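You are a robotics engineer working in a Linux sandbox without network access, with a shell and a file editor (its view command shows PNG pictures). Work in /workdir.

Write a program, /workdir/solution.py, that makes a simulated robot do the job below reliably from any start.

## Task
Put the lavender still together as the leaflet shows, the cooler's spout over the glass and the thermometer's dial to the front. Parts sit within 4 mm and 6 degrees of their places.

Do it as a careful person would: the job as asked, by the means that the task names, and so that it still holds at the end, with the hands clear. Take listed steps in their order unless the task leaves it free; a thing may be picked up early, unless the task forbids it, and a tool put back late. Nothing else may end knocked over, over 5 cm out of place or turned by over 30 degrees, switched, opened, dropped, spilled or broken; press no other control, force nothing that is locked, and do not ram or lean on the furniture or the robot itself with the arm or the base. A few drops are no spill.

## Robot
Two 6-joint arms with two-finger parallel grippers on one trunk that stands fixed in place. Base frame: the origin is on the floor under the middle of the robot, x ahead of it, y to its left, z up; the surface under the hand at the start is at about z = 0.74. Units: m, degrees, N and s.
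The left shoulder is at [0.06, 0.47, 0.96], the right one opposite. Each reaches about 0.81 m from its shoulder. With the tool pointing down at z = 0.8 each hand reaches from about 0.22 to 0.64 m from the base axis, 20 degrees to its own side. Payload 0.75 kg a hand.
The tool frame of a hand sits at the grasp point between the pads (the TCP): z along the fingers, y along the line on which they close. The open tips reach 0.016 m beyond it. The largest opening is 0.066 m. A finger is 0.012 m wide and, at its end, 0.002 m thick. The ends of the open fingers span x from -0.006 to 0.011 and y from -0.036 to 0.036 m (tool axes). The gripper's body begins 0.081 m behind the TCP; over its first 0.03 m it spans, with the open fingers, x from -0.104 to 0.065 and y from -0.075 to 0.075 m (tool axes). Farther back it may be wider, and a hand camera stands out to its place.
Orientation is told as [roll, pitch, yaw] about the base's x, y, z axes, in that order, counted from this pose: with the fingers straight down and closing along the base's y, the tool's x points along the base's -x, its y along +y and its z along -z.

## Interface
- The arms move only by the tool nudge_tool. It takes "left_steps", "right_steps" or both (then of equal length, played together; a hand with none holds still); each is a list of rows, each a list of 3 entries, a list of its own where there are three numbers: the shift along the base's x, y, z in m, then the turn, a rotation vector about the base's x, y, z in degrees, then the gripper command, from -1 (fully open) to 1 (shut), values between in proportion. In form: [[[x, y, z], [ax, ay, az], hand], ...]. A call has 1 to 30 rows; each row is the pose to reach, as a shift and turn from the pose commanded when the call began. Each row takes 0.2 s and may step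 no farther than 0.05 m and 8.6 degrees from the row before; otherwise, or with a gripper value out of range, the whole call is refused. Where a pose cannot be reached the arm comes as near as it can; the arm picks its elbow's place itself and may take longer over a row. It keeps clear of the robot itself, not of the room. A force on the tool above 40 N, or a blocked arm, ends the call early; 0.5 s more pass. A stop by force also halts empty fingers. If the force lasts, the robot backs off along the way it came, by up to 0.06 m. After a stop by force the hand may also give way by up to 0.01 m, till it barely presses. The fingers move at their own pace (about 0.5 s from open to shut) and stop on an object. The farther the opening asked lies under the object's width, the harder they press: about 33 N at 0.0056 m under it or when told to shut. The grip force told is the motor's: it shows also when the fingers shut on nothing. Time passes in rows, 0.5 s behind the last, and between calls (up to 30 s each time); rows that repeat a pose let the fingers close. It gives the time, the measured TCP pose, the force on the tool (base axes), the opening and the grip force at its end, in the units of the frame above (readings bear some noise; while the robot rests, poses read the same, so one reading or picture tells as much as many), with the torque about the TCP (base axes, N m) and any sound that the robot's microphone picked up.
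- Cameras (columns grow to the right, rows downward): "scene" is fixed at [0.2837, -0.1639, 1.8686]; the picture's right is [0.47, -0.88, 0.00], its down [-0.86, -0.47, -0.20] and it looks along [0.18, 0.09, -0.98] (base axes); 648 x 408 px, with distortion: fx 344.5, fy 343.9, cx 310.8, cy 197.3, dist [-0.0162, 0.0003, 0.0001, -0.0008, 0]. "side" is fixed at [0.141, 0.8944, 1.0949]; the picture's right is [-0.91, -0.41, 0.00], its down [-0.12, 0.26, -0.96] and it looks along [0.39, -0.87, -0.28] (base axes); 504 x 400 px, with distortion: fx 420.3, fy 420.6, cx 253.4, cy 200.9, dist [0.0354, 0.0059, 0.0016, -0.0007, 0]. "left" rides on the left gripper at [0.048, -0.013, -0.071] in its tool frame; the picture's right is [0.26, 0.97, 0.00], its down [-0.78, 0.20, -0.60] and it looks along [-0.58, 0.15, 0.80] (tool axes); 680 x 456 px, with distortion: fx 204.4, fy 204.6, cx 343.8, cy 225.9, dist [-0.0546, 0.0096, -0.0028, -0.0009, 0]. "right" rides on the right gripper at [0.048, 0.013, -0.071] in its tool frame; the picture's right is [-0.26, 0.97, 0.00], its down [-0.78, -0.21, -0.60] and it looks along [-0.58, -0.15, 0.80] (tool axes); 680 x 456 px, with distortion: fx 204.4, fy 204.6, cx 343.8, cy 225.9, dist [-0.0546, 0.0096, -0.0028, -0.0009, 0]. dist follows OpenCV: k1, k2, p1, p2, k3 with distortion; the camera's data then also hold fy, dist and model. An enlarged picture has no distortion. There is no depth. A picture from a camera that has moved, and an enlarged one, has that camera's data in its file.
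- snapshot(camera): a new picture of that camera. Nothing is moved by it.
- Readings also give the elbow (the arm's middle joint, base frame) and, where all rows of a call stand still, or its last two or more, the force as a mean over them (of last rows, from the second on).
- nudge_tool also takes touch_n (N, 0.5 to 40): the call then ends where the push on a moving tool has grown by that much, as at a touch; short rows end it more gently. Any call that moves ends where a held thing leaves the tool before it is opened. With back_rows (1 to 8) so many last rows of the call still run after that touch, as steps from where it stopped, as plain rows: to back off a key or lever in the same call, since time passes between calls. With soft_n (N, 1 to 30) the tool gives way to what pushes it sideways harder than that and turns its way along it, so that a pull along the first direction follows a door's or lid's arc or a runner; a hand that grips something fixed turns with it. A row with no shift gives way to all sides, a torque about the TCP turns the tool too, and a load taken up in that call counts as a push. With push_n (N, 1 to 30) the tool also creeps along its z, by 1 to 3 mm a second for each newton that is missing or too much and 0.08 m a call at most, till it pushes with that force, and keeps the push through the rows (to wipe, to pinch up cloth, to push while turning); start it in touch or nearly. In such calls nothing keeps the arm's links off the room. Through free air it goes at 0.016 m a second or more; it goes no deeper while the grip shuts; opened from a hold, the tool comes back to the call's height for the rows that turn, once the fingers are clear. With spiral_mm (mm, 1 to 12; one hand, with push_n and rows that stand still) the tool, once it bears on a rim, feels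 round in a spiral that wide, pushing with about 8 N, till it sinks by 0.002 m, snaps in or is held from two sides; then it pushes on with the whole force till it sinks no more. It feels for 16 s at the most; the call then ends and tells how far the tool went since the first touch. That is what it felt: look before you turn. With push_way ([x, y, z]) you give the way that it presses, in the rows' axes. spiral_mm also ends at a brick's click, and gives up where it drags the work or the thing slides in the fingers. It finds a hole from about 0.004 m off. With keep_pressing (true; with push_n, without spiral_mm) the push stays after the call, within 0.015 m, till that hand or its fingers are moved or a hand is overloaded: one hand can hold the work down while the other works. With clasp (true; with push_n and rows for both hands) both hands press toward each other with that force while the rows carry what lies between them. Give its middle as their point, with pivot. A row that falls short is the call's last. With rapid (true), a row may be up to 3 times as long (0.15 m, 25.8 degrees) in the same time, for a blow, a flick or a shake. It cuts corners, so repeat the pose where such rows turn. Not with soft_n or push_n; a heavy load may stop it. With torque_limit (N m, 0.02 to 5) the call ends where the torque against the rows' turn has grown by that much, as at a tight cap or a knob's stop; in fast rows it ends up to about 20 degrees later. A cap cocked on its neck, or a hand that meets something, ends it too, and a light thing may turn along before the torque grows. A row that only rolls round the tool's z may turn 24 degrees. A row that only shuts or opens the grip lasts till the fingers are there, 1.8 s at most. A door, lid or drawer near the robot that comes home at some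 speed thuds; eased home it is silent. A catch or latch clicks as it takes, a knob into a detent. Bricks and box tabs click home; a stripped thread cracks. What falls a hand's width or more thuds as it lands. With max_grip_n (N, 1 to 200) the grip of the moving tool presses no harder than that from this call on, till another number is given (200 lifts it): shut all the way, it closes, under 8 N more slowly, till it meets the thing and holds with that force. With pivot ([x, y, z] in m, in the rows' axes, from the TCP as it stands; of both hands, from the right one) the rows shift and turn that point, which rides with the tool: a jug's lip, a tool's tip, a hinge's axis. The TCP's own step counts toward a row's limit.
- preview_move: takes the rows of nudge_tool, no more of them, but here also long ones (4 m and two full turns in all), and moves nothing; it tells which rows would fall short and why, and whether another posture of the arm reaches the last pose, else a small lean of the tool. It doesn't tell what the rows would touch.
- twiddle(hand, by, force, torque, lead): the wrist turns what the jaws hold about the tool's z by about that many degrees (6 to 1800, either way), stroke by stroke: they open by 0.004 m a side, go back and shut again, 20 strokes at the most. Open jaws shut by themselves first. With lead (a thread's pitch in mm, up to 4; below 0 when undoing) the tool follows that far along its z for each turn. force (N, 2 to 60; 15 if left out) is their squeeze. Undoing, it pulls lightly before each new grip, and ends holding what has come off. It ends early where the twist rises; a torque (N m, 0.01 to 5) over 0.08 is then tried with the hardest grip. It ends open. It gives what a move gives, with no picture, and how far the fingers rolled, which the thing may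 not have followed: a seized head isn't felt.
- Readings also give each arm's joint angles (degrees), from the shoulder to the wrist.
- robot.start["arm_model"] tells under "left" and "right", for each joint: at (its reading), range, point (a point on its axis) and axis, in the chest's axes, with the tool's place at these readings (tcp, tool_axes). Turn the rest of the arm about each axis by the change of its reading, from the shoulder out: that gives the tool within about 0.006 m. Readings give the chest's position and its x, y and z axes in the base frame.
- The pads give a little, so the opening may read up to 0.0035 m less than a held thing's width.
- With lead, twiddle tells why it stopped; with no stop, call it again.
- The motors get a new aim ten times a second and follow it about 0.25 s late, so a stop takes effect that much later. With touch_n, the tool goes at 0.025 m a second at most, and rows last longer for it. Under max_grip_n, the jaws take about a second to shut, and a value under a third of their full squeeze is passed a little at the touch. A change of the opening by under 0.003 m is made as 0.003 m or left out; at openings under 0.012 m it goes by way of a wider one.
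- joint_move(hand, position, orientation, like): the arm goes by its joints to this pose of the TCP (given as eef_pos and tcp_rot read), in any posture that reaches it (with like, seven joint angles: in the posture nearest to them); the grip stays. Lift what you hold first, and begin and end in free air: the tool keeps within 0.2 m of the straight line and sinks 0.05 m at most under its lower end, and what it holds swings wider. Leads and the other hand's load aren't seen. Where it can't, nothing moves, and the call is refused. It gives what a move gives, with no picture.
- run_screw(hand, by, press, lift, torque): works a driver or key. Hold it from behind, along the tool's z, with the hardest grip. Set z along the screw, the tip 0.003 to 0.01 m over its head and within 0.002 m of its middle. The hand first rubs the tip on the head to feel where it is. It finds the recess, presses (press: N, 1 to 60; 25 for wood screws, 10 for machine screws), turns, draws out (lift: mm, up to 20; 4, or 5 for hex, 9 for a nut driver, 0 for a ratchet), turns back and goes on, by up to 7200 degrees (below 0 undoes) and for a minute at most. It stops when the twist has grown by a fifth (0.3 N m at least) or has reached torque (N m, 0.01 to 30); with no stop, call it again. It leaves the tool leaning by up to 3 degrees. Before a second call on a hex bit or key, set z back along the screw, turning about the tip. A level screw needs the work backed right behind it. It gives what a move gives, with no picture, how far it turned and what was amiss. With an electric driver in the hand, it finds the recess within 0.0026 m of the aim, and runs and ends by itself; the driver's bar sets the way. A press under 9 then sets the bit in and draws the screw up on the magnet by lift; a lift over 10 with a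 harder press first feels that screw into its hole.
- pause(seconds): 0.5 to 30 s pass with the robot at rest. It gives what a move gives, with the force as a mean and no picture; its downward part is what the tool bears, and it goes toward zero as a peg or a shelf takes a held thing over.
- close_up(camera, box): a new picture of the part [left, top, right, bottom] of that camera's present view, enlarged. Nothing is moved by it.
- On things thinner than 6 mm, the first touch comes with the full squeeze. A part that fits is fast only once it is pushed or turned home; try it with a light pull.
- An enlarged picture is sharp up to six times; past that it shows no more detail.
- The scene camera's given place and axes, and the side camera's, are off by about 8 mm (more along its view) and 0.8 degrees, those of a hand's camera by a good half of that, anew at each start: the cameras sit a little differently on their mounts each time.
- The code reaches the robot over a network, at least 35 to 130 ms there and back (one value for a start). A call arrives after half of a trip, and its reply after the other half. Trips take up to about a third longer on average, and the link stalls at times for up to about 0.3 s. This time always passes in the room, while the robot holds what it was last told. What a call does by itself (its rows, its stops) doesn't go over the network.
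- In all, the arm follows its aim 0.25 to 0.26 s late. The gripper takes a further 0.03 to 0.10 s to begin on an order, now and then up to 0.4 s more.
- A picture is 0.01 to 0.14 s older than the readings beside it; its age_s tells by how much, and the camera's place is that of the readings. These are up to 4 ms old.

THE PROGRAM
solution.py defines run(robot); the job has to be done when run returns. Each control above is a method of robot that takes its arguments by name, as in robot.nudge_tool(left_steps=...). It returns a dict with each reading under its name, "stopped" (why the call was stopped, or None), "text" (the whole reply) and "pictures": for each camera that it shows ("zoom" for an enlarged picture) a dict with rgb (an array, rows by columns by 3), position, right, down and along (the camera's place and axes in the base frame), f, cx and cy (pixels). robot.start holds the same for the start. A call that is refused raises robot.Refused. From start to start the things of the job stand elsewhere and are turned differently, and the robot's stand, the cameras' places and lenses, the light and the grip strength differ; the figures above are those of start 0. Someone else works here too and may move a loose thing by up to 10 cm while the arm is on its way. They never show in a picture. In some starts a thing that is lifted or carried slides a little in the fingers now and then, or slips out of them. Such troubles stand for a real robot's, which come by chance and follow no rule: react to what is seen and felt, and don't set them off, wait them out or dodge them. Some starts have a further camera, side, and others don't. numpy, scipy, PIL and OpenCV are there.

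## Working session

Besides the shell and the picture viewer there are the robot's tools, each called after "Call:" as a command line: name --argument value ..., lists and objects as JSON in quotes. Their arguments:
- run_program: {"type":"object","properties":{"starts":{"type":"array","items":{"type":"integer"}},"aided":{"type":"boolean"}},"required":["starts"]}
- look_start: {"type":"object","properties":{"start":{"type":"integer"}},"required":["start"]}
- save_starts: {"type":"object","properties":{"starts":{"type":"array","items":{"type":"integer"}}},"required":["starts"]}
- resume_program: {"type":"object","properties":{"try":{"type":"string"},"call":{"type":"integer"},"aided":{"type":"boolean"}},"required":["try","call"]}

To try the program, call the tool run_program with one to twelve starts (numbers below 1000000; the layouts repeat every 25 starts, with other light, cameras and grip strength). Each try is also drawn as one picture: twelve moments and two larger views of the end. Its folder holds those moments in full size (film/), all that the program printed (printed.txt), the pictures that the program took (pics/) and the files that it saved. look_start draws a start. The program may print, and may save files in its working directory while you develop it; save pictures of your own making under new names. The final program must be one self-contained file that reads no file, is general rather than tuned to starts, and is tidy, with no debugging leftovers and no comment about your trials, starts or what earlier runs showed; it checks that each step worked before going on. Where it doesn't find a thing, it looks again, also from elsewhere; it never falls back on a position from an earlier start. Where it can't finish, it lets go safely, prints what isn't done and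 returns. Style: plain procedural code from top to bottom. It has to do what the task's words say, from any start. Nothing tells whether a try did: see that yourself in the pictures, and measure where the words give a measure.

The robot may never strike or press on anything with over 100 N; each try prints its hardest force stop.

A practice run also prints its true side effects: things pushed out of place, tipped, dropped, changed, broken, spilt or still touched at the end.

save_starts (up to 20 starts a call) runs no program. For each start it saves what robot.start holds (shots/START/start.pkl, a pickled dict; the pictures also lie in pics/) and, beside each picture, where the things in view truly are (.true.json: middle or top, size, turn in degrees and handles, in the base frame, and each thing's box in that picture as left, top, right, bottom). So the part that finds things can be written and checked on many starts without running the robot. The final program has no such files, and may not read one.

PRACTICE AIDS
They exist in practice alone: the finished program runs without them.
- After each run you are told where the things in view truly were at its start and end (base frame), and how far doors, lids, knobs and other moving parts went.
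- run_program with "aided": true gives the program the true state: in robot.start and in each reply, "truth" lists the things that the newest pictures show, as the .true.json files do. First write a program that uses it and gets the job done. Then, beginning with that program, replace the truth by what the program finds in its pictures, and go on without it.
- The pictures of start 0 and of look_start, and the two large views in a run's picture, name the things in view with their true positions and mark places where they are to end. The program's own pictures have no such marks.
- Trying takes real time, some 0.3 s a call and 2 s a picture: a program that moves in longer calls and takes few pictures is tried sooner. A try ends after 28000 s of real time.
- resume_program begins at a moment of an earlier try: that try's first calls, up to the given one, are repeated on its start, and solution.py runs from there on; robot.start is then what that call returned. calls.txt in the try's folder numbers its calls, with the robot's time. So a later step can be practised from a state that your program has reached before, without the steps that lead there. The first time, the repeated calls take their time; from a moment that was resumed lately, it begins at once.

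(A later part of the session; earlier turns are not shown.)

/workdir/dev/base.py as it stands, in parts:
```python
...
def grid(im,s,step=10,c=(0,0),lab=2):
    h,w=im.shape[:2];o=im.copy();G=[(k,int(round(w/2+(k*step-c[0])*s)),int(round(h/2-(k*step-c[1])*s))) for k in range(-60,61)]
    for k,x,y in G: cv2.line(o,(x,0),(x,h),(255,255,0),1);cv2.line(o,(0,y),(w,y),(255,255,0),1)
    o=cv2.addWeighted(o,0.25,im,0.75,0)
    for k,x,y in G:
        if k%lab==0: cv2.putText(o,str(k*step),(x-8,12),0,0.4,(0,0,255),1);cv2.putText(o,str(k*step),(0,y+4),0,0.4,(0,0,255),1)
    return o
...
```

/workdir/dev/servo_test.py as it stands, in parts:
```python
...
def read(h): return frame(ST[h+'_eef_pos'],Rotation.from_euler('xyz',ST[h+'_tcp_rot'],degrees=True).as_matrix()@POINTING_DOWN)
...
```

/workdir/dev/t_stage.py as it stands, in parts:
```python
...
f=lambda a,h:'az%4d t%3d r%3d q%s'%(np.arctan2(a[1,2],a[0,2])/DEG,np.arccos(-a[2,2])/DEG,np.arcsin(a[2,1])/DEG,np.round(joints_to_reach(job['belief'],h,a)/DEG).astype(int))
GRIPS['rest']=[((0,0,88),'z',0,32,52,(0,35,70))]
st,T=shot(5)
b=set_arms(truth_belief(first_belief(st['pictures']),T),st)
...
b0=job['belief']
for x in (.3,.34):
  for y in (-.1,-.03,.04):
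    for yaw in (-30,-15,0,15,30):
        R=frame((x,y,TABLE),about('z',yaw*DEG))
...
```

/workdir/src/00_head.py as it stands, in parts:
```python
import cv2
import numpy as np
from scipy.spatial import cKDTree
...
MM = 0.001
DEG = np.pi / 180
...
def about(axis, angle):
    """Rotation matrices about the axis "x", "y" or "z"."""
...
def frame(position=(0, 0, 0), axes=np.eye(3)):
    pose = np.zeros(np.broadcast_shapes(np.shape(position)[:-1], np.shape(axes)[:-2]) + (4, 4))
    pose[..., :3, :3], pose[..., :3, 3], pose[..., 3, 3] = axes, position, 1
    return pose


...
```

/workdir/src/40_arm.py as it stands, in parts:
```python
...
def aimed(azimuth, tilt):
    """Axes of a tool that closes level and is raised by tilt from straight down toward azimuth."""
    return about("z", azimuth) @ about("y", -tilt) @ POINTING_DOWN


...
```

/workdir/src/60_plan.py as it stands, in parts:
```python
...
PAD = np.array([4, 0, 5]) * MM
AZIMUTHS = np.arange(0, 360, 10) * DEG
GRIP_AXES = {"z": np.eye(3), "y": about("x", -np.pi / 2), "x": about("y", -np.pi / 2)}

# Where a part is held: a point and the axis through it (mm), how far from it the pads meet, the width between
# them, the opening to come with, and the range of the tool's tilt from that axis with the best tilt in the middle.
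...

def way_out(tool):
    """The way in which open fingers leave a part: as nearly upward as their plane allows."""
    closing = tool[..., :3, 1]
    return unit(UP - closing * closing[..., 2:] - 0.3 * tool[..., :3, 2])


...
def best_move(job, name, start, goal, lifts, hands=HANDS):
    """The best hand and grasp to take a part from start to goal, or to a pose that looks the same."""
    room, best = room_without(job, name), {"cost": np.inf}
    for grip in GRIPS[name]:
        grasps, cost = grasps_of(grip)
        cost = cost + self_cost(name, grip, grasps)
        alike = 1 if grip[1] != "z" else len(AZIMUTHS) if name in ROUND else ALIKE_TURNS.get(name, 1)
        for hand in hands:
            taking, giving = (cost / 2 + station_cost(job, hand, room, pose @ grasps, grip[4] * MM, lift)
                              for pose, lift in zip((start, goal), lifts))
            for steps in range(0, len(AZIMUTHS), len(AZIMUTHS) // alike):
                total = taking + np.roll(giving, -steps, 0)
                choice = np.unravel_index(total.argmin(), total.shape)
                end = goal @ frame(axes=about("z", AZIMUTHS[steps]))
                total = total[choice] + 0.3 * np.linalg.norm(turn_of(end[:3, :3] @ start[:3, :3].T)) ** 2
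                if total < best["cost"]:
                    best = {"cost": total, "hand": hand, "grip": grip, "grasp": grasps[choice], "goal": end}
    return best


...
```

```bash
cd /workdir && python3 - <<'E'
s=open('src/60_plan.py').read()
old=s[s.index("# Where a part is held"):s.index("def way_out")]
new='''# Where a part is held: a point (mm) and the axis through it, how far from that the pads meet (mm), the width between
# them and the opening to come with (mm), the least, best and most tilt of the tool from the axis, and the step
# between the sides from which the tool may come (degrees).
Grip = namedtuple("Grip", "centre axis offset width opening tilts step")
GRIPS = {
    "burner": [Grip((0, 0, 18), "z", 0, 49.6, 66, (0, 30, 70), 10)],
    "glass": [Grip((0, 0, 35), "z", 0, 44, 64, (0, 30, 70), 10)],
    "stove": [Grip((0, 0, 52), "z", 45.2, 3.6, 22, (-30, 10, 30), 10)],
    "pedestal": [Grip((0, 0, 62), "z", 0, 56, 66, (0, 30, 70), 10)],
    "pot": [Grip((0, 0, 81), "z", 0, 56, 66, (0, 30, 70), 10)],
    "bucket": [Grip((0, 0, 75), "z", 42.9, 2.3, 22, (-30, 10, 30), 10)],
    "column": [Grip((0, 0, 36), "z", 0, 55.6, 66, (0, 30, 70), 10)],
    "coil": [Grip((0, 0, 97), "z", 0, 22, 42, (0, 30, 70), 10)],
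    "sieve": [Grip((0, 0, 54), "z", 0, 11.8, 32, (0, 40, 80), 10)],
    "dome": [Grip((0, 0, 80), "z", 0, 22, 42, (0, 40, 70), 10)],
    "pipe": [Grip((0, -72, 137.3), "y", 0, 11.8, 32, (40, 90, 140), 10)],
    "dial": [Grip((-2, 0, 60.8), "x", 0, 31.8, 46, (0, 30, 90), 10), Grip((0, 0, 62), "Z", 0, 12.4, 30, (0, 45, 90), 180)],
    "rest": [Grip((0, 0, 86), "z", 0, 32, 52, (0, 35, 70), 10)],
}


def grasps_of(grip):
    """Tool poses in a part's frame (azimuths x other choices) and what speaks against each."""
    least, best, most = grip.tilts
    tilts, flips = (grid.ravel() for grid in np.meshgrid(np.arange(least, most + 1, 5 + 5 * (most > 90)), (0, 180)))
    axes = GRIP_AXES[grip.axis] @ aimed(np.arange(0, 360, grip.step)[:, None] * DEG, tilts * DEG)
    pads = np.array(grip.centre) * MM + grip.offset * MM * axes[..., 1]
    axes = axes @ about("z", flips * DEG)
    return frame(pads - axes @ PAD, axes), ((tilts - best) / 45) ** 2


'''
s=s.replace(old,new).replace('"x": about("y", -np.pi / 2)}','"x": about("y", -np.pi / 2), "Z": about("z", np.pi / 2)}')
s=s.replace("grip[4]","grip.opening").replace('grip[1] != "z"','grip.axis != "z"')
open('src/60_plan.py','w').write(s)
s=open('src/00_head.py').read()
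open('src/00_head.py','w').write(s.replace("import cv2\n","from collections import namedtuple\n\nimport cv2\n",1))
s=open('dev/t_stage.py').read()
s=s.replace("GRIPS['rest']=[((0,0,88),'z',0,32,52,(0,35,70))]\n","GRIPS['dial']=GRIPS['dial'][1:]\n").replace("(.3,.34)","(.31,.35)").replace("(-.1,-.03,.04)","(-.22,-.17,-.12,-.06)").replace("(-30,-15,0,15,30)","(0,15,30,45,60)")
open('dev/t_stage.py','w').write(s)
E
python3 dev/t_stage.py
```

```text
0.31 -0.22 0 gap 95 xmin 0.28 rest 3.7 dial 2.9 az -90 t 54 r  0 q[-62  57  64 -72  23  88] -> az -90 t 54 r  0 q[-25  35  52 -51  72  72]
0.31 -0.22 15 gap 107 xmin 0.27 rest 3.4 dial inf 
0.31 -0.22 30 gap 111 xmin 0.26 rest 2.8 dial inf 
0.31 -0.22 45 gap 106 xmin 0.25 rest 2.5 dial inf 
0.31 -0.22 60 gap 91 xmin 0.25 rest 2.3 dial inf 
0.31 -0.17 0 gap 94 xmin 0.28 rest 3.2 dial 2.9 az -90 t 54 r  0 q[-60  49  81 -93  25 -68] -> az -90 t 54 r  0 q[ -25   34   54  -52   71 -106]
0.31 -0.17 15 gap 94 xmin 0.27 rest 3.5 dial inf 
0.31 -0.17 30 gap 86 xmin 0.26 rest 2.8 dial inf 
0.31 -0.17 45 gap 70 xmin 0.25 rest 2.5 dial inf 
0.31 -0.17 60 gap 48 xmin 0.25 rest 2.4 dial inf 
0.31 -0.12 0 gap 94 xmin 0.28 rest 2.8 dial 2.7 az -90 t 54 r  0 q[ -56   43   94 -105   28  -53] -> az -90 t 54 r  0 q[ -25   34   54  -52   71 -106]
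0.31 -0.12 15 gap 82 xmin 0.27 rest 3.5 dial 8.6 az -75 t 54 r  0 q[ -63   40   99 -145   17  153] -> az -90 t 54 r  0 q[-25  35  52 -51  72  72]
0.31 -0.12 30 gap 61 xmin 0.26 rest 2.9 dial inf 
0.31 -0.12 45 gap 35 xmin 0.25 rest 2.6 dial inf 
0.31 -0.12 60 gap 5 xmin 0.25 rest 2.3 dial inf 
0.31 -0.06 0 gap 94 xmin 0.28 rest 2.5 dial 2.5 az -90 t 54 r  0 q[ -52   38  107 -111   33  -41] -> az -90 t 54 r  0 q[ -25   34   54  -52   71 -106]
0.31 -0.06 15 gap 66 xmin 0.27 rest 3.0 dial 7.0 az -75 t 50 r  0 q[ -60   33  111 -137   17  148] -> az -90 t 50 r  0 q[-26  37  46 -45  75  67]
0.31 -0.06 30 gap 31 xmin 0.26 rest 3.0 dial inf 
0.31 -0.06 45 gap 1 xmin 0.25 rest 2.5 dial inf 
0.31 -0.06 60 gap 1 xmin 0.25 rest 2.2 dial inf 
0.35 -0.22 0 gap 55 xmin 0.32 rest 3.4 dial 2.8 az -90 t 54 r  0 q[-59  61  55 -64  28  80] -> az -90 t 54 r  0 q[-25  35  52 -51  72  72]
0.35 -0.22 15 gap 69 xmin 0.31 rest 3.0 dial 3.9 az -75 t 50 r  0 q[-64  57  60 -32  16  38] -> az -90 t 50 r  0 q[-26  37  46 -45  75  67]
0.35 -0.22 30 gap 77 xmin 0.30 rest 2.6 dial 4.9 az -60 t 50 r  0 q[-70  57  60  30  15 -35] -> az -90 t 50 r  0 q[-26  37  46 -45  75  67]
0.35 -0.22 45 gap 78 xmin 0.29 rest 2.3 dial 5.1 az -45 t 50 r  0 q[-75  61  51  49  31 -64] -> az -90 t 50 r  0 q[-26  37  46 -45  75  67]
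0.35 -0.22 60 gap 71 xmin 0.29 rest 2.3 dial inf 
0.35 -0.17 0 gap 54 xmin 0.32 rest 3.0 dial 2.6 az -90 t 54 r  0 q[-56  52  73 -81  28 101] -> az -90 t 54 r  0 q[-25  35  52 -51  72  72]
0.35 -0.17 15 gap 56 xmin 0.31 rest 3.1 dial 4.5 az -75 t 59 r  0 q[ -61   50   84 -137   18  -34] -> az -90 t 59 r  0 q[ -24   33   59  -58   69 -101]
0.35 -0.17 30 gap 52 xmin 0.30 rest 2.7 dial 7.5 az -60 t 59 r  0 q[-68  49  85 153  16  22] -> az -90 t 59 r  0 q[ -24   33   59  -58   69 -101]
0.35 -0.17 45 gap 42 xmin 0.29 rest 2.4 dial 5.0 az -45 t 50 r  0 q[-73  51  73  66  23 -83] -> az -90 t 50 r  0 q[-26  37  46 -45  75  67]
0.35 -0.17 60 gap 28 xmin 0.29 rest 2.2 dial inf 
0.35 -0.12 0 gap 54 xmin 0.32 rest 2.6 dial 2.5 az -90 t 54 r  0 q[-52  46  88 -94  30 -61] -> az -90 t 54 r  0 q[ -25   34   54  -52   71 -106]
0.35 -0.12 15 gap 43 xmin 0.31 rest 3.3 dial 3.9 az -75 t 54 r  0 q[ -59   43   95 -131   18  -38] -> az -90 t 54 r  0 q[ -25   34   54  -52   71 -106]
0.35 -0.12 30 gap 27 xmin 0.30 rest 2.7 dial 8.0 az -60 t 59 r  0 q[-66  43  99 167  22   9] -> az -90 t 59 r  0 q[ -24   33   59  -58   69 -101]
0.35 -0.12 45 gap 7 xmin 0.29 rest 2.4 dial 5.4 az -45 t 50 r  0 q[ -72   44   88   87   20 -104] -> az -90 t 50 r  0 q[-26  37  46 -45  75  67]
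0.35 -0.12 60 gap 1 xmin 0.29 rest 2.2 dial inf 
0.35 -0.06 0 gap 54 xmin 0.32 rest 2.3 dial 2.4 az -90 t 54 r  0 q[ -47   41  101 -101   34  -49] -> az -90 t 54 r  0 q[ -25   34   54  -52   71 -106]
0.35 -0.06 15 gap 28 xmin 0.31 rest 2.8 dial 3.3 az -75 t 54 r  0 q[ -54   37  108 -136   25  -29] -> az -90 t 54 r  0 q[ -25   34   54  -52   71 -106]
0.35 -0.06 30 gap 1 xmin 0.30 rest 2.8 dial inf 
0.35 -0.06 45 gap 0 xmin 0.29 rest 2.3 dial 6.0 az -45 t 50 r  0 q[ -69   36  104  113   20 -130] -> az -90 t 50 r  0 q[-26  37  46 -45  75  67]
0.35 -0.06 60 gap 1 xmin 0.29 rest 2.1 dial inf 
```

```bash
cd /workdir && cat > dev/quals.py <<'E'
import re,sys,collections
Q=collections.defaultdict(list)
for f in sys.argv[1:]:
    ph=n=None
    for l in open(f):
        m=re.match(r'\[\d+ \d+s\] (\w+) (\w+)',l)
        if m: ph,n=m.groups();k=0
        if l.startswith('   look') and n:
            m=re.search(r' %s(\d+):(\d+)'%n[:3],l)
            Q[n,ph].append('%s:%s'%m.groups() if m else '-')
    for k in Q: Q[k].append('|')
for k,v in Q.items(): print(*k,' '.join(v))
E
python3 dev/quals.py runs/015_start0/log.txt runs/015_start3/log.txt
```

```text
burner take 71:86 77:82 89:76 87:70 | 65:86 70:83 85:79 84:76 |
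burner put 84:62 85:61 85:64 81:58 63:74 | 72:68 72:66 71:63 71:57 60:74 |
glass take 134:82 150:84 180:84 180:84 | 125:81 139:81 167:82 167:82 |
glass put 179:79 179:77 180:78 180:77 133:74 | 168:76 168:75 168:77 168:73 129:77 |
stove take 247:83 282:83 343:77 337:86 | 255:83 274:80 316:79 321:87 |
stove put 336:82 336:83 337:71 313:64 246:71 | 322:84 324:84 327:62 300:63 237:73 |
pedestal take 81:87 94:87 112:87 113:87 | 77:87 86:87 108:82 107:82 |
pedestal put 112:83 113:82 112:82 112:80 83:84 | 103:85 105:85 105:82 86:80 77:77 |
pot take 170:83 189:83 202:83 212:79 | 182:85 192:84 194:84 195:83 |
pot put 215:77 214:73 215:73 212:73 166:73 | 205:77 204:77 204:77 204:75 179:73 |
bucket take 168:62 178:62 194:67 185:67 | 171:63 187:66 204:70 200:68 |
bucket put 186:59 184:58 183:59 185:60 166:57 | 203:60 204:60 203:60 205:60 170:58 |
column take 156:68 160:72 157:72 159:70 | 146:72 154:73 146:76 140:72 |
column put 149:69 145:67 141:68 142:67 110:54 | 137:69 132:68 127:70 126:69 100:60 |
coil take 112:86 123:86 150:75 153:75 | 123:79 135:79 180:64 198:62 |
coil put 92:67 96:70 43:68 43:55 34:46 | 142:55 134:55 40:64 40:54 32:55 |
sieve take 105:62 146:68 160:64 153:63 | 121:63 138:62 149:57 140:60 |
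sieve put 158:69 158:68 156:69 64:50 88:58 | 144:22 149:63 150:64 48:50 91:52 |
dome take 119:73 137:72 173:75 171:71 | 123:77 142:78 156:78 |
dome put 158:70 155:69 140:67 139:69 116:76 | |
pipe take 142:82 159:82 189:82 129:83 | |
pipe put 130:81 131:82 122:80 113:82 119:83 | |
```

```bash
cd /workdir && grep -A24 "put sieve" runs/015_start3/log.txt | cut -c1-220; grep -B8 "put sieve" runs/015_start3/log.txt | cut -c1-200
```

```text
[252 553s] put sieve
   look98 right col13:68 dom27:50 sie144:22 | tool [-0.2  0.  -0.1] inhand [-0.  0.  0.] [ 0. -0.  0.]
       sieve at [535.1  82.2 228.1] tilt 0.7 yaw -30 | est-true [ 2.8 -1.   5.9] foot 221 tilt 1 yaw -3.0
   glide miss [ 1.3 -1.5  3.9] F [-7.9, -7.8, -2.8]
   settle 2: 2.2,3.9 -> 1.1,1.0  trim [0.02, -0.16, 0.19, -0.01, -0.13, -0.03]
   look99 right col36:39 dom16:68 sie149:63 | tool [0.  0.6 0.4] inhand [5.7 0.2 2.2] [ 0.  -1.6 -0.1]
       sieve at [533.   83.2 207.6] tilt 1.7 yaw -30 | est-true [ 2.4 -1.5  0.4] foot 206 tilt 1 yaw -3.0
   glide miss [ 0.4 -1.   2.5] F [-3.6, -4.5, -1.7]
   settle 6: 1.1,2.5 -> 0.2,1.7  trim [0.04, 0.03, 0.16, -0.01, -0.12, 0.1]
   look100 right col27:62 dom20:64 sie150:64 | tool [-0.  -0.1 -0.1] inhand [0.1 0.  0.4] [ 0.   0.2 -0. ]
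       sieve at [532.4  82.9 200.4] tilt 0.3 yaw -30 | est-true [ 3.3 -0.9  0.2] foot 199 tilt 3 yaw -3.0
   settle 0: 0.3,1.3 -> 0.3,1.3  trim [0.04, 0.03, 0.16, -0.01, -0.12, 0.1]
   glide miss [ 0.6 -0.4 -1.7] F [1.0, 0.6, -1.8]
   glide miss [-0.9  0.3  0.7] F [-6.0, -5.7, -1.6]
   glide miss [0.2 0.4 0.9] F [7.8, 7.8, 1.7]
   settle 0: 0.7,0.4 -> 0.7,0.4  trim [0.04, 0.03, 0.16, -0.01, -0.12, 0.1]
   look101 right pot38:67 col158:77 dom11:86 sie48:50 | tool [0.7 0.6 0.6] inhand [-0.1 -0.   0.3] [-0.   0.5  0. ]
       sieve at [533.2  84.3 156.1] tilt 0.3 yaw -30 | est-true [ 3.3 -0.6 -0.1] foot 154 tilt 3 yaw -3.0
   opening 32.0 -> 32.4 force 0.1
   glide miss [-0.3  1.4  0.2] F [10.6, 9.5, 2.2]
   look102 right col47:84 sie91:52 dom27:78 | tool [ 0.  -0.  -0.1]
       sieve at [532.3  83.5 154.3] tilt 0.4 yaw -30 | est-true [ 3.5 -0.4 -0.9] foot 155 tilt 0 yaw -3.0
[274 602s] take dome
   plan left 0.8 az-60 t34 r0 -> az-49 t35 r0
   look103 left boa118:61 res3:22 bur9:19 sto80:49 pot41:79 dom123:77 | tool [-0.2  0.1  0.2]
   settle 0: 1.0,-1.1 -> 1.0,-1.1  trim [0.0, 0.0, 0.0, 0.0, 0.0, 0.0]
   look96 right boa18:45 res63:86 gla8:15 pot3:78 buc32:50 col5:73 coi5:86 sie149:57 pip44:85 dia10:69 | tool [-0.2  0.2  0.2]
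       sieve at [ 445.8 -459.4    0.1] tilt 0.0 yaw 0 | est-true [ 4.8 -3.4 -0.1] foot 0 tilt 0 yaw 27.0
   settle 3: 1.3,-0.9 -> 0.4,-1.2  trim [-0.08, -0.24, 0.05, -0.02, -0.01, -0.1]
   opening 0.0 -> 10.4 force 33.1
   glide miss [-1.1  0.6 -2.6] F [2.0, 0.2, -3.6]
   look97 right boa31:51 res69:85 gla4:21 ped8:59 buc4:84 col3:84 coi4:80 pip88:80 dia21:51 sie140:60 | tool [-0.2 -0.1 -0.1] inhand [-0.3 -0.3  0. ] [ 0.  -1.5 -0. ]
       sieve at [ 444.7 -457.    32.7] tilt 1.8 yaw -0 | est-true [ 4.8 -3.  -0.5] foot 32 tilt 0 yaw 27.0
[252 553s] put sieve
```

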